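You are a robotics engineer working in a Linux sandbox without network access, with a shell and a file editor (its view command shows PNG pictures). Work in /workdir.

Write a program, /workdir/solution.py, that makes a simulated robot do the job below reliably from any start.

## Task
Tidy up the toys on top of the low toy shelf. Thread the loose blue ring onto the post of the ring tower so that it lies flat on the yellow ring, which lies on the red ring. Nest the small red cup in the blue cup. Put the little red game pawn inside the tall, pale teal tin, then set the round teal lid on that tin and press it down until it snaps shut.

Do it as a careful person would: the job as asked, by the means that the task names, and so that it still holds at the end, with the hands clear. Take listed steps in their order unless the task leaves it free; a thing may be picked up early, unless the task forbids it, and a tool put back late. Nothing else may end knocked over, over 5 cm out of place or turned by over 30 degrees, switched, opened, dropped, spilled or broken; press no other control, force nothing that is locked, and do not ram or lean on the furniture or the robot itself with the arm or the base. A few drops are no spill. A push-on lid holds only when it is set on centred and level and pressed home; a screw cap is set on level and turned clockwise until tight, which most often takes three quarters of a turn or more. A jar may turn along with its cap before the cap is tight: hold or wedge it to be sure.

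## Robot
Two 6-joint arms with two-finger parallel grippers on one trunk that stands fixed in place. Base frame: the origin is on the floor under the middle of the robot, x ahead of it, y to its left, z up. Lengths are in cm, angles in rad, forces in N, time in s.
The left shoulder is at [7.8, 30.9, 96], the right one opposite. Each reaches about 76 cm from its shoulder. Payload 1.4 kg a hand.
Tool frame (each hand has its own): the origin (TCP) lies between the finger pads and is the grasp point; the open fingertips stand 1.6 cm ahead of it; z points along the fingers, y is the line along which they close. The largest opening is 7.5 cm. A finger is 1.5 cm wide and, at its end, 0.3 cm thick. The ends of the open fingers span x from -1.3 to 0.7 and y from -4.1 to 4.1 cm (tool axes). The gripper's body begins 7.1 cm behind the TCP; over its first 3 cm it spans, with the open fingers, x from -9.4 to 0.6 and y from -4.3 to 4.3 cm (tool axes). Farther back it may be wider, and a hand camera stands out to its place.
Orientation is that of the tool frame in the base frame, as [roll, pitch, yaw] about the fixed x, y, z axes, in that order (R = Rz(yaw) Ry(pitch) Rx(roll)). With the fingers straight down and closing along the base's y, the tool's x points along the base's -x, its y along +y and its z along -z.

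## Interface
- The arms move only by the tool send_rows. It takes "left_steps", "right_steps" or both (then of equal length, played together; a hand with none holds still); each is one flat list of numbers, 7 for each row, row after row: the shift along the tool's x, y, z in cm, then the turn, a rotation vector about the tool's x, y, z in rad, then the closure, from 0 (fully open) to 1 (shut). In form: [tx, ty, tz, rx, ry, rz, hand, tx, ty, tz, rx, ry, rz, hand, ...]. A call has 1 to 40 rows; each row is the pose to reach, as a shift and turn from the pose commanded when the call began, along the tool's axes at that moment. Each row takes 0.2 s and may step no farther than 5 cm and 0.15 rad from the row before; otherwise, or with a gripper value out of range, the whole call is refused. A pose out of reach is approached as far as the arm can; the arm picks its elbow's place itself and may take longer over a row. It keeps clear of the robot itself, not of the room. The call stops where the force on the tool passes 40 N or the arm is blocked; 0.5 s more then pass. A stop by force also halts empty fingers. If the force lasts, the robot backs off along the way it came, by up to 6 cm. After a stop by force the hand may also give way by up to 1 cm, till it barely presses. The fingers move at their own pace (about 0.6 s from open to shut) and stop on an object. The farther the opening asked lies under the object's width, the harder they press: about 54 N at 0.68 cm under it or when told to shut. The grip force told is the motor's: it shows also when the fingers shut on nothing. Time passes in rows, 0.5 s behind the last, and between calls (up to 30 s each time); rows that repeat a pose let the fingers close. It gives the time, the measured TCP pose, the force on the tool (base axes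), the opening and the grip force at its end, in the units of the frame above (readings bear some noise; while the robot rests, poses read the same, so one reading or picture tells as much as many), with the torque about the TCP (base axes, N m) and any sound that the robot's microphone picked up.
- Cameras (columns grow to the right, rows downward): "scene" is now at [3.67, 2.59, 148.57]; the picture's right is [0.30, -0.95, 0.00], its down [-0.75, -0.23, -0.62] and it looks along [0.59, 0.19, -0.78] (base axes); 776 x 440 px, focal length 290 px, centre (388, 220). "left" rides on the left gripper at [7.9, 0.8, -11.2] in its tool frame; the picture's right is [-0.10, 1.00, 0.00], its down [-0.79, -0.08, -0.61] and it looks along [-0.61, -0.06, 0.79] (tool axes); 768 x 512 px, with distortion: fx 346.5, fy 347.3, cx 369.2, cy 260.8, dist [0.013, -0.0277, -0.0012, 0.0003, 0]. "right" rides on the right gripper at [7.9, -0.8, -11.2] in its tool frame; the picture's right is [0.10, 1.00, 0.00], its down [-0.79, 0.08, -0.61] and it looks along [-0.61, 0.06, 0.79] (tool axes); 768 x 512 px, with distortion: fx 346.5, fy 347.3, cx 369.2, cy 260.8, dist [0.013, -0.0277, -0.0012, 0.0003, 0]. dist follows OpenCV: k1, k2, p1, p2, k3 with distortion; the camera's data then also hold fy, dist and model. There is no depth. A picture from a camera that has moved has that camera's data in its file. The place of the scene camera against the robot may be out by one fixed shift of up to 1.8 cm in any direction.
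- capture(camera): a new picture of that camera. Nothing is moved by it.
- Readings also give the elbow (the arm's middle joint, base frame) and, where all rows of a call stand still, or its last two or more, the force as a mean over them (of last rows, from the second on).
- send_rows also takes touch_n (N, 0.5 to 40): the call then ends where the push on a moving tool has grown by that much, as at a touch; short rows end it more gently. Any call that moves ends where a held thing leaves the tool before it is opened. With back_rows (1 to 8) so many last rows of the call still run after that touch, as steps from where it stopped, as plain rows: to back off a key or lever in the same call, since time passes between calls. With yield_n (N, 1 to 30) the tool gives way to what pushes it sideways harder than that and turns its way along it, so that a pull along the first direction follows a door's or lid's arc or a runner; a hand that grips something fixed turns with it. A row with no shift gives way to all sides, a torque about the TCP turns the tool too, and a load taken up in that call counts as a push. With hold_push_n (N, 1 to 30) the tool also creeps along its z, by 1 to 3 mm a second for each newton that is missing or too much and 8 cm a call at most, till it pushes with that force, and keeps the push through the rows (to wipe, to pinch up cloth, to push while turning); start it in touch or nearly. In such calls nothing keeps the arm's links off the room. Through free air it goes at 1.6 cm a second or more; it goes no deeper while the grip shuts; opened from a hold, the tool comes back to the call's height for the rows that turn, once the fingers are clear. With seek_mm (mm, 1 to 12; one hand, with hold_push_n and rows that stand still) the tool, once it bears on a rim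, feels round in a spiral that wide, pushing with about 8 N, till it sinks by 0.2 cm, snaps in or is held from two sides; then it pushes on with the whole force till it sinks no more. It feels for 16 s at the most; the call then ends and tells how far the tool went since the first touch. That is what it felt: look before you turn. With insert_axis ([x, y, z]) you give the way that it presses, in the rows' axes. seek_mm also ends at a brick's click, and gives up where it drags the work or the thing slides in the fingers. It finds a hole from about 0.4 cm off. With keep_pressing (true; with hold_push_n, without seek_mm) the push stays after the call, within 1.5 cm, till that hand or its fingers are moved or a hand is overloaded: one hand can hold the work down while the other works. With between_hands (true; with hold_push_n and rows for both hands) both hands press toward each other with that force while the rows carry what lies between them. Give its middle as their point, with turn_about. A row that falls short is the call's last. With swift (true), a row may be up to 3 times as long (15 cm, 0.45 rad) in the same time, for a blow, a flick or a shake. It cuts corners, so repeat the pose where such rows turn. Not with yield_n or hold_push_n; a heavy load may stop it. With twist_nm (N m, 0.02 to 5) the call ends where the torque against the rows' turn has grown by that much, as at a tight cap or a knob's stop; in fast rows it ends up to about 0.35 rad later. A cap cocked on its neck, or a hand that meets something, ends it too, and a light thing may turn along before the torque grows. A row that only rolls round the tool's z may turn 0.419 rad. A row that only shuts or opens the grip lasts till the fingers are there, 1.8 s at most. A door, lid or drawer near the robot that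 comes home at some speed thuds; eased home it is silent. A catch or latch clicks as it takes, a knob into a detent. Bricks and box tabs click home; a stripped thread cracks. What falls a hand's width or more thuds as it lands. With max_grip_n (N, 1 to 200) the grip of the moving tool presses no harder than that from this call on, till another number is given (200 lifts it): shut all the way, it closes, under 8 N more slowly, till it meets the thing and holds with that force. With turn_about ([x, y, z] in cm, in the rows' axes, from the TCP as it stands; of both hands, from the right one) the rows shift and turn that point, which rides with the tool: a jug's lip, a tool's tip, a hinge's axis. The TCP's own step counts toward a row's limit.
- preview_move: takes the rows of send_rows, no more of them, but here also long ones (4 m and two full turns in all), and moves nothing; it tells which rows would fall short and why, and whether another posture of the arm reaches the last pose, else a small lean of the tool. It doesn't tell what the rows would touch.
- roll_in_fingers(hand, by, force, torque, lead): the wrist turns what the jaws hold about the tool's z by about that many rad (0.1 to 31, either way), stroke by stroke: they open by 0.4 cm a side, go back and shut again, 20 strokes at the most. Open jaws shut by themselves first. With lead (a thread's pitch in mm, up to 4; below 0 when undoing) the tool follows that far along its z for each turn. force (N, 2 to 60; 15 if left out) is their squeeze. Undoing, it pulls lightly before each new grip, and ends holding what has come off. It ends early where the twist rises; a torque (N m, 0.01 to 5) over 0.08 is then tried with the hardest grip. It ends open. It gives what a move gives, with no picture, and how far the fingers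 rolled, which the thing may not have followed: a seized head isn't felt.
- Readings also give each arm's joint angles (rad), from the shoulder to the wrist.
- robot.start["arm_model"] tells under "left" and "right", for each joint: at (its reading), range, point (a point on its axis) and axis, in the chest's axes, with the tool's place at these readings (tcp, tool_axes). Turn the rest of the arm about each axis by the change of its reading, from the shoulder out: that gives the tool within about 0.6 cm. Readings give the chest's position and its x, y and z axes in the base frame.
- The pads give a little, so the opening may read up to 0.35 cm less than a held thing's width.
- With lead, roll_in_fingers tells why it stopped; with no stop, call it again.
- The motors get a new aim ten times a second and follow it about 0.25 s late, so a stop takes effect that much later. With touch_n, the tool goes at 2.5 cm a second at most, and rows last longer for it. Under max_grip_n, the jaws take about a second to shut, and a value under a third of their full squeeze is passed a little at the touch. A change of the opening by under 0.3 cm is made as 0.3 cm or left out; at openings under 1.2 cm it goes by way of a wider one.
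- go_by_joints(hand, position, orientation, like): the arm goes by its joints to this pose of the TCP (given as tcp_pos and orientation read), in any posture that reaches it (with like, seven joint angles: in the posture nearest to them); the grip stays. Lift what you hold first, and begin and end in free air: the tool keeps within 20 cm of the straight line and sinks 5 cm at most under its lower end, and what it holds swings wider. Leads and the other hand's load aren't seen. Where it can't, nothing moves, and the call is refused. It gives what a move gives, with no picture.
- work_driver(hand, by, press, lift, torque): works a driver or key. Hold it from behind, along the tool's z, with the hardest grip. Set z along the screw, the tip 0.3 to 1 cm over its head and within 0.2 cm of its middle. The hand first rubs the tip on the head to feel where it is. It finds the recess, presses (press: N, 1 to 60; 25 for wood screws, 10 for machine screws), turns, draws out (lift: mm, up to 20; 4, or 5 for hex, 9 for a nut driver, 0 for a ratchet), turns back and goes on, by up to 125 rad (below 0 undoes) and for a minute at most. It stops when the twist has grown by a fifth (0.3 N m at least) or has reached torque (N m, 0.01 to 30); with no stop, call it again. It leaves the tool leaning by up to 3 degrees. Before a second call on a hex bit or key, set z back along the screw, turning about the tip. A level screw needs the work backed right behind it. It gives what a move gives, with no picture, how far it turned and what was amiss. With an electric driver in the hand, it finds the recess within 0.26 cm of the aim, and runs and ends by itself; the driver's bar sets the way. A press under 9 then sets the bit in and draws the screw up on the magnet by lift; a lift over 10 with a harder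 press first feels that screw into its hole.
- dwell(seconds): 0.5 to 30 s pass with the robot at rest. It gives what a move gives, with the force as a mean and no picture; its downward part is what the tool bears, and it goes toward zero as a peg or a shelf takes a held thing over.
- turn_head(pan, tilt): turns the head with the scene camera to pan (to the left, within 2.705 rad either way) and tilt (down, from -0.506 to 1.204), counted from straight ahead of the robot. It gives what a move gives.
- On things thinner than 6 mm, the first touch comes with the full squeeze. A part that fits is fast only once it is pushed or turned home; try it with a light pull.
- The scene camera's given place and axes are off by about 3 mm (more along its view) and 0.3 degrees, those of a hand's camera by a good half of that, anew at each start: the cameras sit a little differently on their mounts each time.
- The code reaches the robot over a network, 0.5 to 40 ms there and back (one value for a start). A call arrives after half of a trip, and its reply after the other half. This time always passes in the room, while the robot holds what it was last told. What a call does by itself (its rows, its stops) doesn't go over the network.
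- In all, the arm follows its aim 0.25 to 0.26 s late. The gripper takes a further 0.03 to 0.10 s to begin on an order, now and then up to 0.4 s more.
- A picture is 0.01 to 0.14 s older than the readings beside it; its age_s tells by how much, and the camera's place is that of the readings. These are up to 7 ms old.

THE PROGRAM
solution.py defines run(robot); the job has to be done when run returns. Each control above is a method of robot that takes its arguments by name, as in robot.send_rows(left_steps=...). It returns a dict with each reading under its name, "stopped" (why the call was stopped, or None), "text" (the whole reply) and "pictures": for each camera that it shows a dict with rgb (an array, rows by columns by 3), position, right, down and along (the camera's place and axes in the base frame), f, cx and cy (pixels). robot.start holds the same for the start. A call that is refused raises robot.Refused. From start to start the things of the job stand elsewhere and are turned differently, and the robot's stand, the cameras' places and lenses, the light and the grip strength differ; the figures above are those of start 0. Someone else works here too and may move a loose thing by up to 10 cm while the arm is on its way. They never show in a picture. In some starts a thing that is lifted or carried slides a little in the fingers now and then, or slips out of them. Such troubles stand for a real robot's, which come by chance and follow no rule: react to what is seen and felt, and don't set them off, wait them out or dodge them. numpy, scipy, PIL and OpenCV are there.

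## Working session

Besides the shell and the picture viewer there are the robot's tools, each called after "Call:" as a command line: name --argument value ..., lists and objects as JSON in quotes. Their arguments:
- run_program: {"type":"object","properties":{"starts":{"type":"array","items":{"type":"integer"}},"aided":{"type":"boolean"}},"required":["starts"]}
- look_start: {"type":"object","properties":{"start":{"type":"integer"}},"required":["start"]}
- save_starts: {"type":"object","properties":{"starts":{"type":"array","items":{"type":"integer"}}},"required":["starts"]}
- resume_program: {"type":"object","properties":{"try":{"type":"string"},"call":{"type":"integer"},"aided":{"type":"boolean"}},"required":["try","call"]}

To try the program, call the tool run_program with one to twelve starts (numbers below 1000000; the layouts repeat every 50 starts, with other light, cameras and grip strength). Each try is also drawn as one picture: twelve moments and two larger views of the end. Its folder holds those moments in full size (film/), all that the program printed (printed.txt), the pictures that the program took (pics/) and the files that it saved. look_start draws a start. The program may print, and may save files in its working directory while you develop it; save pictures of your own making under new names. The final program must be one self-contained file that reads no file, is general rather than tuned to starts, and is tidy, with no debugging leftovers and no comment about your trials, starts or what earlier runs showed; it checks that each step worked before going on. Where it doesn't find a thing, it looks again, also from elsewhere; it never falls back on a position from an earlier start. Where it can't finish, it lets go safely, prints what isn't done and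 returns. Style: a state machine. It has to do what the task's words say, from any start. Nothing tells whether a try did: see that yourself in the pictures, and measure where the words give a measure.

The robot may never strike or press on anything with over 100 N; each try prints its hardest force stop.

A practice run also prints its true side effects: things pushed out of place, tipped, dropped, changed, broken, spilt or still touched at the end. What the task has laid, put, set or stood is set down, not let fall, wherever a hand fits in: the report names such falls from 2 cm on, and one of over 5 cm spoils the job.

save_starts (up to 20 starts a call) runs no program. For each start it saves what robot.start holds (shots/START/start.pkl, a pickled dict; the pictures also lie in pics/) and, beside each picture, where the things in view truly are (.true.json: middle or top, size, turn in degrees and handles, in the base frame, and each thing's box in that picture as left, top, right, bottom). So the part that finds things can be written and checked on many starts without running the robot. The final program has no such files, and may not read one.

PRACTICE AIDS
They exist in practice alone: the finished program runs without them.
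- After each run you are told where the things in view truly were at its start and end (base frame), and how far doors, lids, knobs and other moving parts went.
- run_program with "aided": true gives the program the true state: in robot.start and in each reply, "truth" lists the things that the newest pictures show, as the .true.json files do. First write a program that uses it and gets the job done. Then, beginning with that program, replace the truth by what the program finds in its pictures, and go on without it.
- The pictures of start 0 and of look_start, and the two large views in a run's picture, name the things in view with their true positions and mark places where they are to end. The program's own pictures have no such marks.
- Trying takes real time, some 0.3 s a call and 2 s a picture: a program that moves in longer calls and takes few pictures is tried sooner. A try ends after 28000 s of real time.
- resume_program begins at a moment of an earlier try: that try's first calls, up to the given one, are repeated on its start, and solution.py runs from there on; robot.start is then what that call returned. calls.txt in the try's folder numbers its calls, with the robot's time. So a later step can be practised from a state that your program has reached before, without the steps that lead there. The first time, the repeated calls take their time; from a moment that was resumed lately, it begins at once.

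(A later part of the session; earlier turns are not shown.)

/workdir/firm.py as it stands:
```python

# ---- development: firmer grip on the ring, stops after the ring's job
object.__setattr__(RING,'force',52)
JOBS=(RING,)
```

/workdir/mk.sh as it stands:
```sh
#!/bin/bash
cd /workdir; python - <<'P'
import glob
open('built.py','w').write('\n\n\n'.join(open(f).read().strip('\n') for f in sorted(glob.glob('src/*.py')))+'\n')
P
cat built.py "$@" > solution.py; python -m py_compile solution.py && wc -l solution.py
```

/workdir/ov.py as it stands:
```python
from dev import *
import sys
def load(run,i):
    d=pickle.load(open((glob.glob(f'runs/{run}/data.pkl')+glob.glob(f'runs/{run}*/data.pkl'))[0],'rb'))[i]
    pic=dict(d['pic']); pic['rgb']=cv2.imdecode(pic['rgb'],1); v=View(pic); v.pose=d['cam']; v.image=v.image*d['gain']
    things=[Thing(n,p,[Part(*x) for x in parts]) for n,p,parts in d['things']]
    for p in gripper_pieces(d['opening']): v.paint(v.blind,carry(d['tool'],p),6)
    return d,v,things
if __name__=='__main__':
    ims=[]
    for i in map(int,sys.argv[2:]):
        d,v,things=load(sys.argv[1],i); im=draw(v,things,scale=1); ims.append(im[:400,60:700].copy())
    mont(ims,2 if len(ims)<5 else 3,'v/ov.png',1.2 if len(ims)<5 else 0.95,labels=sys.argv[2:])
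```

```bash
cd /workdir && grep -h "fingers (0" runs/044_*/log.txt; sed -i "s/'force',52/'force',27/" firm.py && ./mk.sh hooks.py firm.py
```

```text
  48.6     fingers (0, 52) 6.2 54.2
  88.0     fingers (0, 52) 6.2 53.8
  58.6     fingers (0, 52) 6.21 52.0
  50.2     fingers (0, 52) 6.19 49.8
1918 solution.py
```

Call:
run_program --starts '[178,150,159]' --aided true

```text
start 178: the program ran to its end; ended at 80 s after 46 calls; force stops 0; side effects: none; picture: runs/045_start178/film.png
truly, at the start (base frame, cm): tower ring middle [48.2, 12.6, 70.9], turned 32.0 degrees; tower ring middle [53.0, 24.3, 74.3], turned 180.0 degrees; stacking cup middle [58.3, 13.8, 72.0], turned 156.0 degrees; stacking cup top [46.7, 1.7, 70.5], turned -130.0 degrees; game pawn middle [48.0, -11.4, 72.1], turned -69.0 degrees; tea caddy middle [61.4, -5.1, 76.4], turned -14.0 degrees; stacking cup middle [46.7, 1.7, 72.1], turned -130.0 degrees; tower ring middle [53.0, 24.3, 72.5], turned 180.0 degrees; ring tower middle [53.0, 24.3, 76.0], turned 180.0 degrees; tea caddy lid middle [56.0, -19.7, 71.7], turned 180.0 degrees
truly, at the end (base frame, cm): tower ring middle [52.9, 24.3, 76.1], turned 49.0 degrees; tower ring middle [53.0, 24.3, 74.3], turned 180.0 degrees; stacking cup middle [58.3, 13.8, 72.0], turned 156.0 degrees; stacking cup top [46.7, 1.7, 70.5], turned -130.0 degrees; game pawn middle [48.0, -11.4, 72.1], turned -69.0 degrees; tea caddy middle [61.4, -5.1, 76.4], turned -14.0 degrees; leafy plant middle [50.3, 59.8, 85.2], turned 180.0 degrees
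Done: thread the blue ring onto the post

start 150: the program ran to its end; ended at 117 s after 68 calls; force stops 0; side effects: none; picture: runs/045_start150/film.png
truly, at the start (base frame, cm): tower ring middle [52.3, 12.2, 70.9], turned -80.0 degrees; tower ring middle [62.8, 17.0, 74.3], turned 180.0 degrees; stacking cup middle [69.2, -1.3, 72.0], turned 103.0 degrees; stacking cup top [54.8, -8.8, 70.5], turned -52.0 degrees; game pawn middle [55.1, -30.3, 72.1], turned -174.0 degrees; tea caddy middle [68.8, -12.5, 76.4], turned 83.0 degrees; leafy plant middle [55.3, 49.8, 85.2], turned 180.0 degrees; stacking cup middle [54.8, -8.8, 72.1], turned -52.0 degrees
truly, at the end (base frame, cm): tower ring middle [62.8, 17.1, 76.1], turned -70.0 degrees; tower ring middle [62.8, 17.0, 74.3], turned 180.0 degrees; stacking cup middle [69.2, -1.3, 72.0], turned 103.0 degrees; stacking cup top [54.8, -8.8, 70.5], turned -52.0 degrees; game pawn middle [55.1, -30.3, 72.1], turned -174.0 degrees; tea caddy middle [68.8, -12.5, 76.4], turned 83.0 degrees
GRASP: the left arm was stopped: stopped in row 7 (left hand): the held thing left the tool; the commanded pose is now the measured one
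Done: thread the blue ring onto the post

start 159: the program ran to its end; ended at 81 s after 45 calls; force stops 0; side effects: none; picture: runs/045_start159/film.png
truly, at the start (base frame, cm): tower ring middle [41.7, 14.2, 70.9], turned 56.0 degrees; tower ring middle [57.9, 27.0, 74.3], turned -180.0 degrees; stacking cup middle [63.9, 10.9, 72.0], turned -15.0 degrees; stacking cup top [48.9, 1.9, 70.5], turned -101.0 degrees; game pawn middle [39.7, -14.3, 72.1], turned 84.0 degrees; tea caddy middle [63.9, -3.0, 76.4], turned -180.0 degrees; stacking cup middle [48.9, 1.9, 72.1], turned -101.0 degrees; tower ring middle [57.9, 27.0, 72.5], turned -180.0 degrees; ring tower middle [57.9, 27.0, 76.0], turned -180.0 degrees
truly, at the end (base frame, cm): tower ring middle [57.5, 27.1, 76.1], turned 77.0 degrees; tower ring middle [57.9, 27.0, 74.3], turned 180.0 degrees; stacking cup middle [63.9, 10.9, 72.0], turned -15.0 degrees; stacking cup top [48.9, 1.9, 70.5], turned -101.0 degrees; game pawn middle [39.7, -14.3, 72.1], turned 84.0 degrees; tea caddy middle [63.9, -3.0, 76.4], turned -180.0 degrees; leafy plant middle [50.3, 59.8, 85.2], turned 180.0 degrees
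Done: thread the blue ring onto the post
```

```bash
cd /workdir && cat drop.py && ./mk.sh hooks.py drop.py
```

```text
# ---- development: lets things fall on the way
import random
_DROPS={'ring':1,'red cup':1,'lid':1}; _ARM={}
_carry=Tidier.carry
def _carry2(s):
    if _DROPS.get(s.job.thing,0)>0:
        _DROPS[s.job.thing]-=1; _ARM.update(n=random.choice((0,1,1)),f=random.uniform(0.3,0.8),w=s.job.width,thing=s.job.thing)
    try: return _carry(s)
    finally: _ARM.clear()
Tidier.carry=_carry2
_call0=_Robot.__getattr__
def _getattr(s,n):
    f=_call0(s,n)
    def call(**k):
        if n=='send_rows' and _ARM:
            if _ARM['n']==0:
                key=[x for x in k if x.endswith('_steps')][0]; r=np.array(k[key]).reshape(-1,7)
                r[int(len(r)*_ARM['f']):,6]=max(1-(_ARM['w']+0.9)/7.5,0); k[key]=r.ravel().tolist(); th=_ARM['thing']; _ARM.clear()
                rep=f(**k); s._r.dwell(seconds=3); _TRUTH.pop(th,None); _call0(s,'capture')(camera='scene'); _log('   ! DROPPED',th,_TRUTH.get(th)); return rep
            _ARM['n']-=1
        return f(**k)
    return call
_Robot.__getattr__=_getattr
1938 solution.py
```

Call:
run_program --starts '[183,184,185,186,187,188,189,200]' --aided true

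```text
start 183: the program ran to its end; ended at 351 s after 221 calls; force stops 0; side effects: stacking cup n1 was dropped, not set down; tower ring was dropped, not set down; picture: runs/046_start183/film.png
truly, at the start (base frame, cm): tower ring middle [46.6, 5.7, 70.9], turned 173.0 degrees; tower ring middle [58.0, 19.5, 74.3], turned 180.0 degrees; stacking cup middle [59.7, 3.8, 72.0], turned 87.0 degrees; stacking cup top [52.3, -5.3, 70.5], turned -118.0 degrees; game pawn middle [45.6, -21.6, 72.1], turned -46.0 degrees; tea caddy middle [66.8, -8.6, 76.4], turned -176.0 degrees; leafy plant middle [55.3, 54.8, 85.2], turned 180.0 degrees; stacking cup middle [52.3, -5.3, 72.1], turned -118.0 degrees
truly, at the end (base frame, cm): tower ring middle [58.0, 19.6, 76.1], turned 135.0 degrees; tower ring middle [58.0, 19.5, 74.3], turned 180.0 degrees; stacking cup middle [52.2, -5.1, 73.3], turned -32.0 degrees; stacking cup top [52.1, -5.1, 70.5], turned -120.0 degrees; game pawn middle [69.9, -7.3, 72.5], turned -41.0 degrees; tea caddy middle [67.2, -8.5, 76.4], turned -175.0 degrees
CARRY: the fingers do not hold the ring (opening 7.26 cm)
CARRY: the fingers do not hold the red cup (opening 6.03 cm)
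CARRY: the fingers do not hold the lid (opening 3.39 cm)
Done: thread the blue ring onto the post
Done: nest the red cup in the blue cup
Done: put the pawn in the tin
Done: press the lid onto the tin

start 184: the program ran to its end; ended at 341 s after 220 calls; force stops 0; side effects: tea caddy lid was dropped, not set down; stacking cup n1 was dropped, not set down; tower ring was dropped, not set down; picture: runs/046_start184/film.png
truly, at the start (base frame, cm): tower ring middle [43.6, 12.5, 70.9], turned -126.0 degrees; tower ring middle [58.0, 22.0, 74.3], turned 180.0 degrees; stacking cup middle [62.0, 4.1, 72.0], turned -30.0 degrees; stacking cup top [43.4, -1.5, 70.5], turned -133.0 degrees; game pawn middle [48.2, -24.8, 72.1], turned 167.0 degrees; tea caddy middle [64.0, -8.0, 76.4], turned 180.0 degrees; leafy plant middle [50.3, 54.8, 85.2], turned 180.0 degrees; stacking cup middle [43.4, -1.5, 72.1], turned -133.0 degrees
truly, at the end (base frame, cm): tower ring middle [57.9, 22.0, 76.1], turned 103.0 degrees; tower ring middle [58.0, 22.0, 74.3], turned -180.0 degrees; stacking cup middle [43.1, -1.7, 72.9], turned -33.0 degrees; stacking cup top [43.1, -1.7, 70.5], turned -134.0 degrees; game pawn middle [67.3, -7.3, 72.5], turned 167.0 degrees; tea caddy middle [64.2, -7.9, 76.4], turned 180.0 degrees; leafy plant middle [50.3, 54.8, 85.2], turned 180.0 degrees
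CARRY: the fingers do not hold the ring (opening 7.29 cm)
CARRY: the fingers do not hold the red cup (opening 5.96 cm)
CARRY: the fingers do not hold the lid (opening 3.42 cm)
Done: thread the blue ring onto the post
Done: nest the red cup in the blue cup
Done: put the pawn in the tin
Done: press the lid onto the tin

start 185: the program ran to its end; ended at 530 s after 317 calls; force stops 0; side effects: stacking cup n1 was dropped, not set down; tea caddy lid was dropped, not set down; tower ring was dropped, not set down; picture: runs/046_start185/film.png
truly, at the start (base frame, cm): tower ring middle [50.6, -4.3, 70.9], turned 50.0 degrees; tower ring middle [58.0, 14.6, 74.3], turned 180.0 degrees; stacking cup middle [68.6, 2.5, 72.0], turned 78.0 degrees; stacking cup top [57.6, -14.3, 70.5], turned 61.0 degrees; game pawn middle [49.7, -31.2, 72.1], turned -104.0 degrees; tea caddy middle [68.2, -8.8, 76.4], turned 88.0 degrees; stacking cup middle [57.6, -14.3, 72.1], turned 61.0 degrees; tea caddy lid middle [61.0, -29.4, 71.7], turned 180.0 degrees; tower ring middle [58.0, 14.6, 72.5], turned 180.0 degrees; ring tower middle [58.0, 14.6, 76.0], turned 180.0 degrees
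truly, at the end (base frame, cm): tower ring middle [58.1, 14.5, 76.1], turned 81.0 degrees; tower ring middle [58.0, 14.6, 74.3], turned 180.0 degrees; stacking cup middle [55.7, -14.0, 73.2], turned 14.0 degrees; stacking cup top [55.6, -14.0, 70.5], turned 61.0 degrees; game pawn middle [70.0, -7.7, 72.5], turned -86.0 degrees; tea caddy middle [68.2, -8.7, 76.4], turned 88.0 degrees
CARRY: the fingers do not hold the ring (opening 7.28 cm)
CARRY: the fingers do not hold the red cup (opening 5.99 cm)
LOWER: the tin does not show where it should be
CARRY: the fingers do not hold the lid (opening 3.39 cm)
REACH: the lid does not show where it should be
REACH: the lid does not show where it should be
REACH: the lid does not show where it should be
REACH: the lid does not show where it should be
REACH: the lid does not show where it should be
REACH: the lid does not show where it should be
REACH: the lid does not show where it should be
REACH: the lid does not show where it should be
Done: thread the blue ring onto the post
Done: nest the red cup in the blue cup
Done: put the pawn in the tin
NOT done: press the lid onto the tin

start 186: the program ran to its end; ended at 566 s after 304 calls; force stops 0; side effects: tower ring on the floor; tower ring was dropped, not set down; tea caddy lid was dropped, not set down; stacking cup n1 was dropped, not set down; picture: runs/046_start186/film.png
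truly, at the start (base frame, cm): tower ring middle [38.7, -3.6, 70.9], turned 89.0 degrees; tower ring middle [53.0, 17.0, 74.3], turned 180.0 degrees; stacking cup middle [56.4, 0.8, 72.0], turned 155.0 degrees; stacking cup top [37.5, -13.3, 70.5], turned -74.0 degrees; game pawn middle [37.6, -27.4, 72.1], turned -167.0 degrees; tea caddy middle [56.9, -13.2, 76.4], turned -153.0 degrees; stacking cup middle [37.5, -13.3, 72.1], turned -74.0 degrees; tower ring middle [53.0, 17.0, 72.5], turned 180.0 degrees; ring tower middle [53.0, 17.0, 76.0], turned 180.0 degrees; tea caddy lid middle [56.0, -27.0, 71.7], turned 180.0 degrees
truly, at the end (base frame, cm): tower ring middle [53.1, 17.1, 74.3], turned 180.0 degrees; stacking cup middle [37.7, -13.9, 73.1], turned 101.0 degrees; stacking cup top [37.7, -13.9, 70.5], turned -64.0 degrees; tea caddy middle [57.2, -13.1, 76.4], turned -153.0 degrees; leafy plant middle [45.3, 49.8, 85.2], turned 180.0 degrees
CARRY: the fingers do not hold the ring (opening 7.3 cm)
SEARCH: not to be found: ring
SEARCH: not to be found: ring
SEARCH: not to be found: ring
CARRY: the fingers do not hold the red cup (opening 6.04 cm)
CARRY: the fingers do not hold the lid (opening 3.4 cm)
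NOT done: thread the blue ring onto the post
Done: nest the red cup in the blue cup
Done: put the pawn in the tin
Done: press the lid onto the tin

start 187: the program ran to its end; ended at 396 s after 239 calls; force stops 0; side effects: tower ring was dropped, not set down; tea caddy lid was dropped, not set down; stacking cup n1 was dropped, not set down; picture: runs/046_start187/film.png
truly, at the start (base frame, cm): tower ring middle [42.6, 18.5, 70.9], turned -47.0 degrees; tower ring middle [55.9, 27.0, 74.3], turned 180.0 degrees; stacking cup middle [63.3, 9.4, 72.0], turned 103.0 degrees; stacking cup top [50.6, 9.1, 70.5], turned -78.0 degrees; game pawn middle [42.8, -20.0, 72.1], turned -108.0 degrees; tea caddy middle [64.0, -3.1, 76.4], turned -81.0 degrees; stacking cup middle [50.6, 9.1, 72.1], turned -78.0 degrees; tower ring middle [55.9, 27.0, 72.5], turned 180.0 degrees; ring tower middle [55.9, 27.0, 76.0], turned 180.0 degrees
truly, at the end (base frame, cm): tower ring middle [55.9, 27.0, 76.1], turned 8.0 degrees; tower ring middle [55.9, 27.0, 74.3], turned 180.0 degrees; stacking cup middle [50.5, 9.1, 72.9], turned 68.0 degrees; stacking cup top [50.5, 9.1, 70.5], turned -78.0 degrees; game pawn middle [67.4, -2.2, 72.5], turned -108.0 degrees; tea caddy middle [64.3, -3.1, 76.4], turned -80.0 degrees; leafy plant middle [50.3, 59.8, 85.2], turned 180.0 degrees
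CARRY: the fingers do not hold the ring (opening 7.26 cm)
CARRY: the fingers do not hold the red cup (opening 6.0 cm)
CARRY: the fingers do not hold the lid (opening 3.41 cm)
Done: thread the blue ring onto the post
Done: nest the red cup in the blue cup
Done: put the pawn in the tin
Done: press the lid onto the tin

start 188: the program ran to its end; ended at 505 s after 319 calls; force stops 0; side effects: none; picture: runs/046_start188/film.png
truly, at the start (base frame, cm): tower ring middle [41.4, 9.2, 70.9], turned -146.0 degrees; tower ring middle [53.0, 19.3, 74.3], turned 180.0 degrees; stacking cup middle [53.8, 6.0, 72.0], turned 159.0 degrees; stacking cup top [45.2, -4.8, 70.5], turned 157.0 degrees; game pawn middle [43.9, -17.0, 72.1], turned 127.0 degrees; tea caddy middle [57.6, -8.9, 76.4], turned 95.0 degrees; stacking cup middle [45.2, -4.8, 72.1], turned 157.0 degrees; tower ring middle [53.0, 19.3, 72.5], turned 180.0 degrees; ring tower middle [53.0, 19.3, 76.0], turned 180.0 degrees; tea caddy lid middle [56.0, -24.7, 71.7], turned 180.0 degrees
truly, at the end (base frame, cm): tower ring middle [53.1, 19.3, 76.1], turned 10.0 degrees; tower ring middle [53.0, 19.3, 74.3], turned 180.0 degrees; stacking cup middle [45.0, -4.6, 73.3], turned 156.0 degrees; stacking cup top [45.0, -4.6, 70.5], turned 157.0 degrees; game pawn middle [59.8, -8.1, 72.5], turned 130.0 degrees; tea caddy middle [57.6, -8.9, 76.4], turned 95.0 degrees; leafy plant middle [50.3, 54.8, 85.2], turned 180.0 degrees
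CARRY: the fingers do not hold the ring (opening 7.28 cm)
CARRY: the fingers do not hold the red cup (opening 5.96 cm)
CARRY: the fingers do not hold the lid (opening 3.42 cm)
GRASP: the fingers do not hold the lid (opening 0.0 cm)
GRASP: the fingers do not hold the lid (opening 0.0 cm)
GRASP: the fingers do not hold the lid (opening 0.0 cm)
GRASP: the fingers do not hold the lid (opening 0.0 cm)
GRASP: the fingers do not hold the lid (opening 0.0 cm)
GRASP: the fingers do not hold the lid (opening 0.0 cm)
GRASP: the fingers do not hold the lid (opening 0.0 cm)
GRASP: the fingers do not hold the lid (opening 0.0 cm)
Done: thread the blue ring onto the post
Done: nest the red cup in the blue cup
Done: put the pawn in the tin
NOT done: press the lid onto the tin

start 189: the program ran to its end; ended at 480 s after 290 calls; force stops 0; side effects: none; picture: runs/046_start189/film.png
truly, at the start (base frame, cm): tower ring middle [49.2, 22.4, 70.9], turned -97.0 degrees; tower ring middle [62.8, 27.0, 74.3], turned 180.0 degrees; stacking cup middle [68.8, 7.4, 72.0], turned -152.0 degrees; stacking cup top [55.3, 2.1, 70.5], turned -20.0 degrees; game pawn middle [49.2, -14.5, 72.1], turned -146.0 degrees; tea caddy middle [67.1, -4.0, 76.4], turned 70.0 degrees; stacking cup middle [55.3, 2.1, 72.1], turned -20.0 degrees
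truly, at the end (base frame, cm): tower ring middle [62.8, 27.0, 76.1], turned -61.0 degrees; tower ring middle [62.8, 27.0, 74.3], turned 180.0 degrees; stacking cup middle [55.4, 1.6, 73.3], turned -40.0 degrees; stacking cup top [55.4, 1.6, 70.5], turned -17.0 degrees; game pawn middle [70.1, -2.6, 72.5], turned -135.0 degrees; tea caddy middle [67.3, -3.9, 76.4], turned 70.0 degrees
CARRY: the fingers do not hold the ring (opening 7.29 cm)
CARRY: the fingers do not hold the red cup (opening 5.97 cm)
CARRY: the fingers do not hold the lid (opening 3.4 cm)
Done: thread the blue ring onto the post
Done: nest the red cup in the blue cup
Done: put the pawn in the tin
Done: press the lid onto the tin

start 200: the program ran to its end; ended at 412 s after 246 calls; force stops 0; side effects: tea caddy lid was dropped, not set down; stacking cup n1 was dropped, not set down; picture: runs/046_start200/film.png
truly, at the start (base frame, cm): tower ring middle [52.3, 12.2, 70.9], turned -80.0 degrees; tower ring middle [62.8, 17.0, 74.3], turned 180.0 degrees; stacking cup middle [69.2, -1.3, 72.0], turned 103.0 degrees; stacking cup top [54.8, -8.8, 70.5], turned -52.0 degrees; game pawn middle [55.1, -30.3, 72.1], turned -174.0 degrees; tea caddy middle [68.8, -12.5, 76.4], turned 83.0 degrees; leafy plant middle [55.3, 49.8, 85.2], turned 180.0 degrees; stacking cup middle [54.8, -8.8, 72.1], turned -52.0 degrees
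truly, at the end (base frame, cm): tower ring middle [62.8, 17.1, 76.1], turned -69.0 degrees; tower ring middle [62.8, 17.0, 74.3], turned 180.0 degrees; stacking cup middle [54.6, -9.0, 72.9], turned 50.0 degrees; stacking cup top [54.6, -9.0, 70.5], turned -51.0 degrees; game pawn middle [72.4, -11.2, 72.5], turned -154.0 degrees; tea caddy middle [69.6, -12.0, 76.4], turned 84.0 degrees
CARRY: the left arm was stopped: stopped in row 8 (left hand): the held thing left the tool; the commanded pose is now the measured one
CARRY: the fingers do not hold the red cup (opening 5.98 cm)
SET_DOWN: the right arm was stopped: stopped in row 5 (right hand): the held thing left the tool; the commanded pose is now the measured one
CARRY: the fingers do not hold the lid (opening 3.43 cm)
Done: thread the blue ring onto the post
Done: nest the red cup in the blue cup
Done: put the pawn in the tin
Done: press the lid onto the tin
```

```bash
cd /workdir && for s in 185 188; do grep -A45 "DROPPED lid" runs/046_start$s/log.txt | grep -v "slide\|swing\|fingers" | cut -c1-210 | head -32; echo; done; grep -B12 -A3 "tin does not show" runs/046_start185/log.txt | cut -c1-200
```

```text
 341.2    ! DROPPED lid [ 50.8 -24.   70.  180. ]
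 341.2   stance merit 1.3 head 19 height 12.8
 348.5 RECOVER -> State.SURVEY
 356.0   head plant[59.3, 50.7] tin[68.6, -8.7] tower[58.5, 14.7] lid[52.7, -24.8] blue cup[56.0, -13.9]
 356.0 SURVEY -> State.CHOOSE
 356.0 CHOOSE -> State.PLAN
 356.0 PLAN -> State.REACH
 356.0   plan lid right tilt 58 head 6 merit 7.0
 362.3   look 66 right d [-0.1   0.06  0.29] [-0.2  0.1 -0.2] tin:91/135 tower:16/17 blue cup:44/82
 362.3        rel [-16.18 -16.15   0.01] lean [-0. -0.] T0  grip [12.62  0.22 12.9 ] true [-17.4 -15.3   0.  180. ]
 364.1   look 67 right d [-0.04  0.2  -0.04] [ 0.1 -0.  -0.1] tin:36/52 tower:25/31 lid:1/82 blue cup:65/113
 364.1 REACH -> the lid does not show where it should be
 368.0 RECOVER -> State.SURVEY
 375.3   head plant[59.3, 50.7] tin[68.9, -8.7] tower[58.4, 14.7] blue cup[55.8, -14.1] lid[52.7, -24.9]
 375.3 SURVEY -> State.CHOOSE
 375.3 CHOOSE -> State.PLAN
 375.3 PLAN -> State.REACH
 375.3   plan lid right tilt 58 head 6 merit 6.3
 381.4   look 68 right d [-0.04 -0.02  0.04] [-0.1 -0.2 -0.1] tin:81/135 tower:22/24 blue cup:49/86
 381.4        rel [-16.14 -16.26   0.01] lean [-0. -0.] T0  grip [12.16  0.17 12.74] true [-17.4 -15.3   0.  180. ]
 383.2   look 69 right d [-0.04  0.19 -0.07] [ 0. -0. -0.] tin:38/52 tower:27/32 blue cup:64/113 lid:1/88
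 383.2        rel [-16.11 -16.22   0.01] lean [-0. -0.] T0  grip [5.26 0.08 8.15] true [-17.4 -15.3   0.  180. ]
 385.8   look 70 right d [ 0.06 -0.01 -0.02] [ 0. -0. -0.] tin:13/34 tower:11/15 blue cup:85/143 lid:0/131
 385.8 REACH -> the lid does not show where it should be
 389.8 RECOVER -> State.SURVEY
 397.4   head plant[59.3, 50.7] tin[68.8, -8.6] tower[58.4, 14.7] blue cup[55.7, -14.2] lid[52.7, -24.9]
 397.4 SURVEY -> State.CHOOSE
 397.4 CHOOSE -> State.PLAN

 280.1    ! DROPPED lid [ 54.4 -27.2  70.  180. ]
 280.1   stance merit 3.8 head 22 height 12.8
 287.2 RECOVER -> State.SURVEY
 294.4   head plant[54.7, 56.5] tin[59.1, -8.7] tower[54.1, 19.5] blue cup[46.4, -4.6] lid[57.7, -28.3]
 294.4 SURVEY -> State.CHOOSE
 294.4 CHOOSE -> State.PLAN
 294.4 PLAN -> State.REACH
 294.4   plan lid right tilt 38 head 2 merit 7.4
 300.3   look 53 right d [ 0.49 -0.28 -0.04] [ 0.  -0.   0.6] tin:178/195 lid:59/60
 300.3        rel [ -3.09 -18.34   2.17] lean [-1.5 -0.7] T2 L grip [ 5.84  1.85 14.52] true [ -3.2 -18.3   0.  180. ]
 300.3 REACH -> State.CHOOSE
 300.3 CHOOSE -> State.PLAN
 300.3 PLAN -> State.REACH
 300.3   plan lid right tilt 38 head 3 merit 7.5
 303.0   look 54 right d [ 0.   -0.03  0.02] [0.1 0.  0. ] tin:177/196 lid:51/52
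 303.0        rel [ -3.07 -18.35   2.21] lean [-1.5 -0.4] T2 L grip [ 6.64 -0.28 13.97] true [ -3.2 -18.3   0.  180. ]
 304.7   look 55 right d [-0.05  0.09 -0.09] [-0.1  0.1 -0. ] tin:160/198 lid:96/100
 304.7        rel [ -3.03 -18.29   2.24] lean [ 0.1 -0. ] T0 L grip [ 3.44 -0.23  9.45] true [ -3.2 -18.3   0.  180. ]
 306.9   look 56 right d [ 0.04 -0.01  0.08] [0.1 0.  0. ] tin:59/74 lid:88/107
 306.9        rel [ -2.96 -18.3    2.19] lean [0.2 0. ] T0 L grip [ 2.23 -0.09  5.53] true [ -3.2 -18.3   0.  180. ]
 308.8   look 57 right d [ 0.02 -0.01 -0.03] [ 0. -0.  0.] tin:48/59 lid:75/102
 308.8        rel [ -2.87 -18.35   2.17] lean [ 0.1 -0.1] T0 L grip [1.32 0.04 2.77] true [ -3.2 -18.3   0.  180. ]
 308.8 REACH -> State.GRASP
 315.8 RECOVER -> State.SURVEY
 323.3   head plant[54.7, 56.5] tin[59.3, -8.8] tower[54.1, 19.5] blue cup[46.4, -4.6] lid[56.3, -27.4]L2.2
 323.3 SURVEY -> State.CHOOSE
 323.3 CHOOSE -> State.PLAN
 323.3 PLAN -> State.REACH

 276.1   stance merit 1.7 head 19 height 8.0
 277.7     slide miss [-0.14  0.08 -0.36] [-0.2  0.4  0.1] F [0.3, -0.1, 1.9] w 1.29
 277.7   look 51 right d [-0.03  0.01 -0.09] [-0.1  0.2  0.1] tin:109/126
 277.7        rel [ 1.64  0.75 14.05] lean [-31.3 -10.6] T35  grip [ 1.36 -0.02  4.18] true [ 0.5  0.4 13.1 35. ]
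 279.7     slide miss [-0.11  0.   -0.02] [-0.2  0.3  0.1] F [5.7, 2.5, -3.2] w 1.29
 281.4     slide miss [-0.06 -0.05 -0.14] [-0.2  0.5  0. ] F [-0.6, 0.7, 1.8] w 1.29
 281.4   look 52 right d [-0.    0.03  0.08] [0. 0. 0.] tin:109/132
 281.4        rel [ 1.83  0.68 14.46] lean [-31.4 -10.6] T35  grip [ 1.35 -0.02  4.18] true [ 0.7  0.3 13.5 35. ]
 283.8     slide miss [ 0.06 -0.04 -0.14] [-0.2  0.4 -0.1] F [0.1, -0.3, 1.9] w 1.29
 285.6     slide miss [-0.06  0.06 -0.15] [-0.1  0.3 -0.1] F [-0.5, 0.3, 3.3] w 1.29
 285.6   look 53 right d [ 0.01  0.06 -0.11] [-0. -0.  0.] tin:10/47
 285.6        rel [1.85 0.7  8.55] lean [-31.6 -10.7] T36  grip [ 1.35 -0.02  4.18] true [ 0.7  0.2  7.6 36. ]
 285.6 LOWER -> the tin does not show where it should be
 290.4     slide miss [ 0.01 -0.14  0.15] [-0.2  0.3 -0.1] F [-1.5, -0.6, -1.7] w 1.29
 291.9     swing right [65.8  -9.67 93.7 ] miss [-0.12  0.07 -0.18] w 1.29
 294.6     swing right [ 59.87 -11.9   89.56] miss [-0.16 -0.19 -0.5 ] w 1.29
```

```bash
cd /workdir && python ov.py 046_start185 52 53 && for d in runs/04[123]_*; do grep -B2 "LOWER -> State.RELEASE" $d/log.txt | grep look | tail -1 | grep -o "tin:[0-9/]*"; done | tr '\n' ' '
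```

```text
tin:26/50 tin:45/52 tin:33/52 tin:39/54 tin:49/57 tin:27/40 tin:42/55 tin:34/52 tin:42/51 tin:38/48 tin:27/50 tin:37/47 tin:35/43 tin:40/51 tin:36/51 tin:41/50 tin:28/50 tin:33/49 tin:40/48 tin:30/44 tin:24/47 tin:44/57 tin:29/47 tin:40/54 tin:30/48 tin:42/55 tin:30/52 tin:26/52 tin:32/41 tin:37/50 tin:37/47 tin:28/49 tin:38/51 tin:27/47 tin:41/51 tin:48/54 
```

View /workdir/v/ov.png

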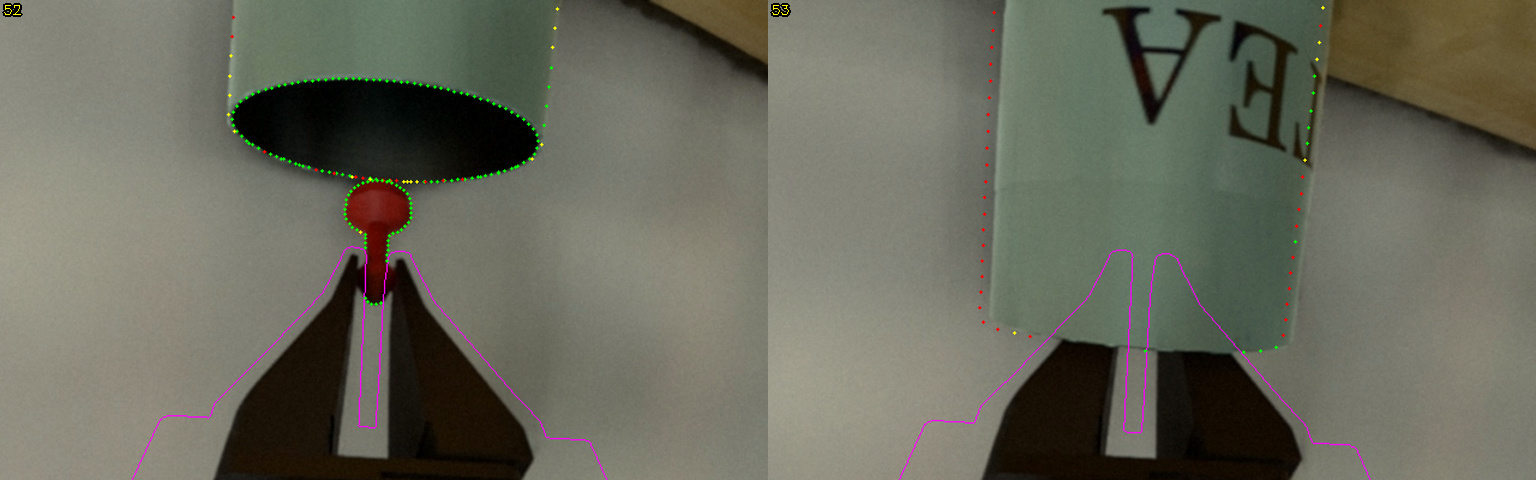

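```bash
cd /workdir && ./mk.sh && cp solution.py final_v1.py && grep -n "open(\|pickle\|truth\|print(\|import \|time\.\|TODO" solution.py; awk 'length>100' solution.py | wc -l; sed -n '/^class Tidier/,/def look(/p' solution.py; tail -8 solution.py
```

```text
1825 solution.py
5:from collections import Counter
6:from contextlib import suppress
7:from dataclasses import dataclass, field, replace
8:from enum import Enum, auto
9:from functools import cache
11:import cv2
12:import numpy as np
13:from scipy.linalg import block_diag
14:from scipy.spatial.transform import Rotation
1352:                print(f"{state.name}: {setback}")
1359:            print(f"{'Done' if job in self.done else 'NOT done'}: {job.wording}")
0
class Tidier:
    """Each state is a method that returns the next state, or raises a Setback."""

    def __init__(self, robot):
        self.robot = robot
        self.hands = [Hand(robot, side) for side in ("left", "right")]
        self.hand = self.hands[0]
        self.shelf = self.view = None
        self.job = self.plan_made = self.stance = self.grip = self.slipped_at = None
        self.pushes, self.is_in_line, self.lid_is_shut = 0, False, False
        self.done, self.missed, self.setbacks, self.failed_plans = set(), set(), Counter(), []

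    def run(self):
        state = State.SURVEY
        while state is not State.DONE:
            try:
                state = getattr(self, state.name.lower())()
            except (Setback, self.robot.Refused, np.linalg.LinAlgError) as setback:
                print(f"{state.name}: {setback}")
                self.setbacks[self.job] += 1
                if state is State.REACH:
                    self.failed_plans.append(self.plan_made)
                is_hopeless = self.setbacks[self.job] >= 2 * MOST_SETBACKS
                state = State.GIVE_UP if is_hopeless else State.RECOVER
        for job in JOBS:
            print(f"{'Done' if job in self.done else 'NOT done'}: {job.wording}")

    # ---- seeing

    def look(self, *needed, wary=False):
            hand.slide_to(backed(hand.pose, STAND_OFF))
            if self.shelf is not None:
                self.park()
        return State.DONE


def run(robot):
    Tidier(robot).run()
```

Call:
run_program --starts '[203,221]'

```text
start 203: the program ran to its end; ended at 226 s after 141 calls; force stops 0; side effects: none; picture: runs/047_start203/film.png
truly, at the start (base frame, cm): tower ring middle [45.7, 18.8, 70.9], turned -92.0 degrees; tower ring middle [55.8, 22.0, 74.3], turned 180.0 degrees; stacking cup middle [63.8, 6.1, 72.0], turned 57.0 degrees; stacking cup top [49.5, -9.9, 70.5], turned -129.0 degrees; game pawn middle [40.8, -9.5, 72.1], turned 77.0 degrees; tea caddy middle [61.3, -5.1, 76.4], turned -87.0 degrees; leafy plant middle [50.3, 54.8, 85.2], turned 180.0 degrees; stacking cup middle [49.5, -9.9, 72.1], turned -129.0 degrees; tea caddy lid middle [58.8, -22.0, 71.7], turned 180.0 degrees
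truly, at the end (base frame, cm): tower ring middle [55.8, 22.0, 76.1], turned -87.0 degrees; tower ring middle [55.8, 22.0, 74.3], turned 180.0 degrees; stacking cup middle [49.5, -9.9, 73.2], turned 46.0 degrees; stacking cup top [49.4, -9.9, 70.5], turned -129.0 degrees; game pawn middle [64.6, -3.7, 72.5], turned 70.0 degrees; tea caddy middle [61.5, -5.0, 76.4], turned -88.0 degrees; leafy plant middle [50.3, 54.8, 85.2], turned 180.0 degrees
Done: thread the blue ring onto the post
Done: nest the red cup in the blue cup
Done: put the pawn in the tin
Done: press the lid onto the tin

start 221: the program ran to its end; ended at 239 s after 150 calls; force stops 0; side effects: none; picture: runs/047_start221/film.png
truly, at the start (base frame, cm): tower ring middle [37.4, 12.0, 70.9], turned 86.0 degrees; tower ring middle [51.2, 22.0, 74.3], turned 180.0 degrees; stacking cup middle [53.1, 6.8, 72.0], turned 8.0 degrees; stacking cup top [43.9, -10.7, 70.5], turned 29.0 degrees; game pawn middle [43.5, -18.3, 72.1], turned 112.0 degrees; tea caddy middle [57.1, -6.0, 76.4], turned 13.0 degrees; stacking cup middle [43.9, -10.7, 72.1], turned 29.0 degrees; tower ring middle [51.2, 22.0, 72.5], turned 180.0 degrees; ring tower middle [51.2, 22.0, 76.0], turned 180.0 degrees; tea caddy lid middle [54.2, -22.0, 71.7], turned 180.0 degrees
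truly, at the end (base frame, cm): tower ring middle [51.0, 22.1, 76.1], turned 106.0 degrees; tower ring middle [51.2, 22.0, 74.3], turned 180.0 degrees; stacking cup middle [43.8, -10.6, 72.9], turned -5.0 degrees; stacking cup top [43.8, -10.6, 70.5], turned 29.0 degrees; game pawn middle [60.2, -5.3, 72.5], turned 106.0 degrees; tea caddy middle [57.3, -5.9, 76.4], turned 13.0 degrees; leafy plant middle [45.3, 54.8, 85.2], turned 180.0 degrees
Done: thread the blue ring onto the post
Done: nest the red cup in the blue cup
Done: put the pawn in the tin
Done: press the lid onto the tin
```

Call:
run_program --starts '[40,41,42,43,44,45,46,47,48,49]'

```text
start 40: the program ran to its end; ended at 240 s after 146 calls; force stops 0; side effects: none; picture: runs/048_start40/film.png
truly, at the start (base frame, cm): tower ring middle [46.9, 3.7, 70.9], turned -171.0 degrees; tower ring middle [52.7, 17.0, 74.3], turned 180.0 degrees; stacking cup middle [57.6, 3.2, 72.0], turned -66.0 degrees; stacking cup top [40.3, -9.0, 70.5], turned -126.0 degrees; game pawn middle [37.2, -24.6, 72.1], turned -45.0 degrees; tea caddy middle [55.0, -11.1, 76.4], turned -104.0 degrees; leafy plant middle [45.3, 49.8, 85.2], turned 180.0 degrees; stacking cup middle [40.3, -9.0, 72.1], turned -126.0 degrees; tea caddy lid middle [55.7, -27.0, 71.7], turned 180.0 degrees
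truly, at the end (base frame, cm): tower ring middle [52.5, 17.1, 76.1], turned -104.0 degrees; tower ring middle [52.7, 17.0, 74.3], turned 180.0 degrees; stacking cup middle [40.3, -9.0, 72.9], turned -115.0 degrees; stacking cup top [40.3, -9.0, 70.5], turned -125.0 degrees; game pawn middle [57.0, -10.9, 72.5], turned -42.0 degrees; tea caddy middle [55.1, -11.1, 76.4], turned -103.0 degrees; leafy plant middle [45.3, 49.8, 85.2], turned 180.0 degrees
Done: thread the blue ring onto the post
Done: nest the red cup in the blue cup
Done: put the pawn in the tin
Done: press the lid onto the tin

start 41: the program ran to its end; ended at 245 s after 153 calls; force stops 0; side effects: none; picture: runs/048_start41/film.png
truly, at the start (base frame, cm): tower ring middle [49.0, 13.7, 70.9], turned -79.0 degrees; tower ring middle [63.4, 22.0, 74.3], turned 180.0 degrees; stacking cup middle [70.9, 3.0, 72.0], turned 9.0 degrees; stacking cup top [50.5, -2.3, 70.5], turned 96.0 degrees; game pawn middle [52.3, -18.7, 72.1], turned -28.0 degrees; tea caddy middle [66.4, -8.9, 76.4], turned 67.0 degrees; stacking cup middle [50.5, -2.3, 72.1], turned 96.0 degrees; leafy plant middle [55.3, 54.8, 85.2], turned 180.0 degrees
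truly, at the end (base frame, cm): tower ring middle [63.3, 21.9, 76.1], turned -65.0 degrees; tower ring middle [63.4, 22.0, 74.3], turned 180.0 degrees; stacking cup middle [50.7, -2.3, 73.2], turned -12.0 degrees; stacking cup top [50.7, -2.3, 70.5], turned 94.0 degrees; game pawn middle [69.7, -7.6, 72.5], turned -20.0 degrees; tea caddy middle [66.7, -8.8, 76.4], turned 67.0 degrees
Done: thread the blue ring onto the post
Done: nest the red cup in the blue cup
Done: put the pawn in the tin
Done: press the lid onto the tin

start 42: the program ran to its end; ended at 235 s after 145 calls; force stops 0; side effects: none; picture: runs/048_start42/film.png
truly, at the start (base frame, cm): tower ring middle [42.4, 8.1, 70.9], turned -114.0 degrees; tower ring middle [58.0, 27.0, 74.3], turned 180.0 degrees; stacking cup middle [64.8, 8.6, 72.0], turned 30.0 degrees; stacking cup top [51.3, 0.1, 70.5], turned -81.0 degrees; game pawn middle [39.8, -4.6, 72.1], turned -72.0 degrees; tea caddy middle [63.0, -3.4, 76.4], turned 171.0 degrees; leafy plant middle [50.3, 59.8, 85.2], turned 180.0 degrees; stacking cup middle [51.3, 0.1, 72.1], turned -81.0 degrees; tea caddy lid middle [61.0, -17.0, 71.7], turned 180.0 degrees
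truly, at the end (base frame, cm): tower ring middle [58.0, 27.0, 76.1], turned -87.0 degrees; tower ring middle [58.0, 27.0, 74.3], turned 180.0 degrees; stacking cup middle [51.2, 0.2, 72.9], turned 20.0 degrees; stacking cup top [51.2, 0.2, 70.5], turned -82.0 degrees; game pawn middle [66.2, -2.0, 72.5], turned -82.0 degrees; tea caddy middle [63.4, -3.2, 76.4], turned 170.0 degrees
Done: thread the blue ring onto the post
Done: nest the red cup in the blue cup
Done: put the pawn in the tin
Done: press the lid onto the tin

start 43: the program ran to its end; ended at 230 s after 143 calls; force stops 0; side effects: none; picture: runs/048_start43/film.png
truly, at the start (base frame, cm): tower ring middle [41.6, 13.5, 70.9], turned -12.0 degrees; tower ring middle [53.0, 28.4, 74.3], turned 180.0 degrees; stacking cup middle [63.6, 11.2, 72.0], turned -99.0 degrees; stacking cup top [54.1, 12.1, 70.5], turned -31.0 degrees; game pawn middle [45.7, -18.4, 72.1], turned 173.0 degrees; tea caddy middle [58.2, -0.6, 76.4], turned -100.0 degrees; stacking cup middle [54.1, 12.1, 72.1], turned -31.0 degrees; tower ring middle [53.0, 28.4, 72.5], turned 180.0 degrees; ring tower middle [53.0, 28.4, 76.0], turned 180.0 degrees; tea caddy lid middle [56.0, -15.6, 71.7], turned 180.0 degrees
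truly, at the end (base frame, cm): tower ring middle [52.9, 28.4, 76.1], turned 1.0 degrees; tower ring middle [53.0, 28.4, 74.3], turned 180.0 degrees; stacking cup middle [54.0, 12.1, 72.9], turned -88.0 degrees; stacking cup top [54.0, 12.1, 70.5], turned -31.0 degrees; tea caddy middle [58.2, -0.6, 76.4], turned -100.0 degrees; leafy plant middle [50.3, 59.8, 85.2], turned 180.0 degrees
Done: thread the blue ring onto the post
Done: nest the red cup in the blue cup
Done: put the pawn in the tin
Done: press the lid onto the tin

start 44: the program ran to its end; ended at 218 s after 137 calls; force stops 0; side effects: none; picture: runs/048_start44/film.png
truly, at the start (base frame, cm): tower ring middle [43.8, 8.6, 70.9], turned 44.0 degrees; tower ring middle [58.2, 27.0, 74.3], turned -180.0 degrees; stacking cup middle [63.3, 9.4, 72.0], turned -1.0 degrees; stacking cup top [54.5, 9.9, 70.5], turned -140.0 degrees; game pawn middle [46.7, -3.8, 72.1], turned -155.0 degrees; tea caddy middle [62.5, -2.5, 76.4], turned -99.0 degrees; leafy plant middle [50.3, 59.8, 85.2], turned 180.0 degrees
truly, at the end (base frame, cm): tower ring middle [58.2, 27.1, 76.1], turned 69.0 degrees; tower ring middle [58.2, 27.0, 74.3], turned 180.0 degrees; stacking cup middle [54.5, 10.0, 72.9], turned 6.0 degrees; stacking cup top [54.5, 10.0, 70.5], turned -140.0 degrees; game pawn middle [65.7, -1.4, 72.5], turned -152.0 degrees; tea caddy middle [62.8, -2.4, 76.4], turned -99.0 degrees; leafy plant middle [50.3, 59.8, 85.2], turned 180.0 degrees
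Done: thread the blue ring onto the post
Done: nest the red cup in the blue cup
Done: put the pawn in the tin
Done: press the lid onto the tin

start 45: the program ran to its end; ended at 228 s after 140 calls; force stops 0; side effects: none; picture: runs/048_start45/film.png
truly, at the start (base frame, cm): tower ring middle [41.5, 13.5, 70.9], turned 115.0 degrees; tower ring middle [53.0, 24.4, 74.3], turned 180.0 degrees; stacking cup middle [61.2, 7.6, 72.0], turned 71.0 degrees; stacking cup top [49.4, 0.7, 70.5], turned 81.0 degrees; game pawn middle [39.8, 4.4, 72.1], turned -170.0 degrees; tea caddy middle [61.1, -6.5, 76.4], turned -19.0 degrees; stacking cup middle [49.4, 0.7, 72.1], turned 81.0 degrees; tea caddy lid middle [56.0, -19.6, 71.7], turned 180.0 degrees; tower ring middle [53.0, 24.4, 72.5], turned 180.0 degrees; ring tower middle [53.0, 24.4, 76.0], turned 180.0 degrees
truly, at the end (base frame, cm): tower ring middle [52.9, 24.4, 76.1], turned 133.0 degrees; tower ring middle [53.0, 24.4, 74.3], turned 180.0 degrees; stacking cup middle [49.5, 0.9, 73.3], turned 63.0 degrees; stacking cup top [49.5, 0.9, 70.5], turned 81.0 degrees; tea caddy middle [61.3, -6.4, 76.4], turned -19.0 degrees; leafy plant middle [50.3, 59.8, 85.2], turned 180.0 degrees
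Done: thread the blue ring onto the post
Done: nest the red cup in the blue cup
Done: put the pawn in the tin
Done: press the lid onto the tin

start 46: the program ran to its end; ended at 258 s after 156 calls; force stops 0; side effects: none; picture: runs/048_start46/film.png
truly, at the start (base frame, cm): tower ring middle [47.6, 22.2, 70.9], turned 127.0 degrees; tower ring middle [62.7, 27.0, 74.3], turned 180.0 degrees; stacking cup middle [67.0, 9.2, 72.0], turned -100.0 degrees; stacking cup top [47.9, 5.2, 70.5], turned -147.0 degrees; game pawn middle [56.9, -12.7, 72.1], turned 25.0 degrees; tea caddy middle [68.7, -3.0, 76.4], turned 180.0 degrees; stacking cup middle [47.9, 5.2, 72.1], turned -147.0 degrees; leafy plant middle [55.3, 59.8, 85.2], turned 180.0 degrees
truly, at the end (base frame, cm): tower ring middle [62.6, 27.1, 76.1], turned 135.0 degrees; tower ring middle [62.7, 27.0, 74.3], turned 180.0 degrees; stacking cup middle [48.0, 5.2, 72.9], turned -112.0 degrees; stacking cup top [48.0, 5.2, 70.5], turned -146.0 degrees; game pawn middle [72.0, -1.5, 72.5], turned 30.0 degrees; tea caddy middle [69.1, -2.9, 76.4], turned 180.0 degrees
Done: thread the blue ring onto the post
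Done: nest the red cup in the blue cup
Done: put the pawn in the tin
Done: press the lid onto the tin

start 47: the program ran to its end; ended at 221 s after 137 calls; force stops 0; side effects: none; picture: runs/048_start47/film.png
truly, at the start (base frame, cm): tower ring middle [44.7, 18.0, 70.9], turned -107.0 degrees; tower ring middle [58.2, 27.0, 74.3], turned -180.0 degrees; stacking cup middle [59.8, 12.1, 72.0], turned 67.0 degrees; stacking cup top [43.3, 6.1, 70.5], turned -100.0 degrees; game pawn middle [40.4, -2.0, 72.1], turned -127.0 degrees; tea caddy middle [64.2, -3.0, 76.4], turned -180.0 degrees; stacking cup middle [43.3, 6.1, 72.1], turned -100.0 degrees; tower ring middle [58.2, 27.0, 72.5], turned -180.0 degrees; ring tower middle [58.2, 27.0, 76.0], turned -180.0 degrees; tea caddy lid middle [61.2, -17.0, 71.7], turned -180.0 degrees
truly, at the end (base frame, cm): tower ring middle [58.1, 27.1, 76.1], turned -93.0 degrees; tower ring middle [58.2, 27.0, 74.3], turned 180.0 degrees; stacking cup middle [43.3, 6.1, 73.2], turned 52.0 degrees; stacking cup top [43.3, 6.1, 70.5], turned -100.0 degrees; game pawn middle [67.6, -1.3, 72.5], turned -136.0 degrees; tea caddy middle [64.6, -2.8, 76.4], turned -179.0 degrees; leafy plant middle [50.3, 59.8, 85.2], turned 180.0 degrees
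Done: thread the blue ring onto the post
Done: nest the red cup in the blue cup
Done: put the pawn in the tin
Done: press the lid onto the tin

start 48: the program ran to its end; ended at 241 s after 150 calls; force stops 0; side effects: none; picture: runs/048_start48/film.png
truly, at the start (base frame, cm): tower ring middle [43.1, 18.0, 70.9], turned 65.0 degrees; tower ring middle [56.0, 22.0, 74.3], turned 180.0 degrees; stacking cup middle [53.2, 6.6, 72.0], turned -70.0 degrees; stacking cup top [46.9, -9.6, 70.5], turned -114.0 degrees; game pawn middle [42.5, 0.3, 72.1], turned -133.0 degrees; tea caddy middle [62.0, -5.3, 76.4], turned 158.0 degrees; stacking cup middle [46.9, -9.6, 72.1], turned -114.0 degrees; leafy plant middle [50.3, 54.8, 85.2], turned 180.0 degrees; tea caddy lid middle [59.0, -22.0, 71.7], turned 180.0 degrees
truly, at the end (base frame, cm): tower ring middle [56.0, 22.0, 76.1], turned 69.0 degrees; tower ring middle [56.0, 22.0, 74.3], turned 180.0 degrees; stacking cup middle [46.8, -9.7, 72.9], turned -80.0 degrees; stacking cup top [46.8, -9.7, 70.5], turned -114.0 degrees; game pawn middle [65.7, -3.7, 72.5], turned -150.0 degrees; tea caddy middle [62.8, -5.1, 76.4], turned 159.0 degrees; leafy plant middle [50.3, 54.8, 85.2], turned 180.0 degrees
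Done: thread the blue ring onto the post
Done: nest the red cup in the blue cup
Done: put the pawn in the tin
Done: press the lid onto the tin

start 49: the program ran to its end; ended at 270 s after 163 calls; force stops 0; side effects: none; picture: runs/048_start49/film.png
truly, at the start (base frame, cm): tower ring middle [47.0, 21.4, 70.9], turned 45.0 degrees; tower ring middle [61.7, 27.0, 74.3], turned -180.0 degrees; stacking cup middle [54.2, 6.2, 72.0], turned 176.0 degrees; stacking cup top [56.2, -5.2, 70.5], turned -119.0 degrees; game pawn middle [51.7, -17.1, 72.1], turned 130.0 degrees; tea caddy middle [69.0, 0.7, 76.4], turned 0.0 degrees; leafy plant middle [55.3, 59.8, 85.2], turned 180.0 degrees; stacking cup middle [56.2, -5.2, 72.1], turned -119.0 degrees
truly, at the end (base frame, cm): tower ring middle [61.6, 27.1, 76.1], turned 54.0 degrees; tower ring middle [61.7, 27.0, 74.3], turned -180.0 degrees; stacking cup middle [56.2, -5.2, 72.9], turned 162.0 degrees; stacking cup top [56.2, -5.2, 70.5], turned -119.0 degrees; tea caddy middle [69.7, 1.0, 76.4], turned 0.0 degrees
Done: thread the blue ring onto the post
Done: nest the red cup in the blue cup
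Done: put the pawn in the tin
Done: press the lid onto the tin
```

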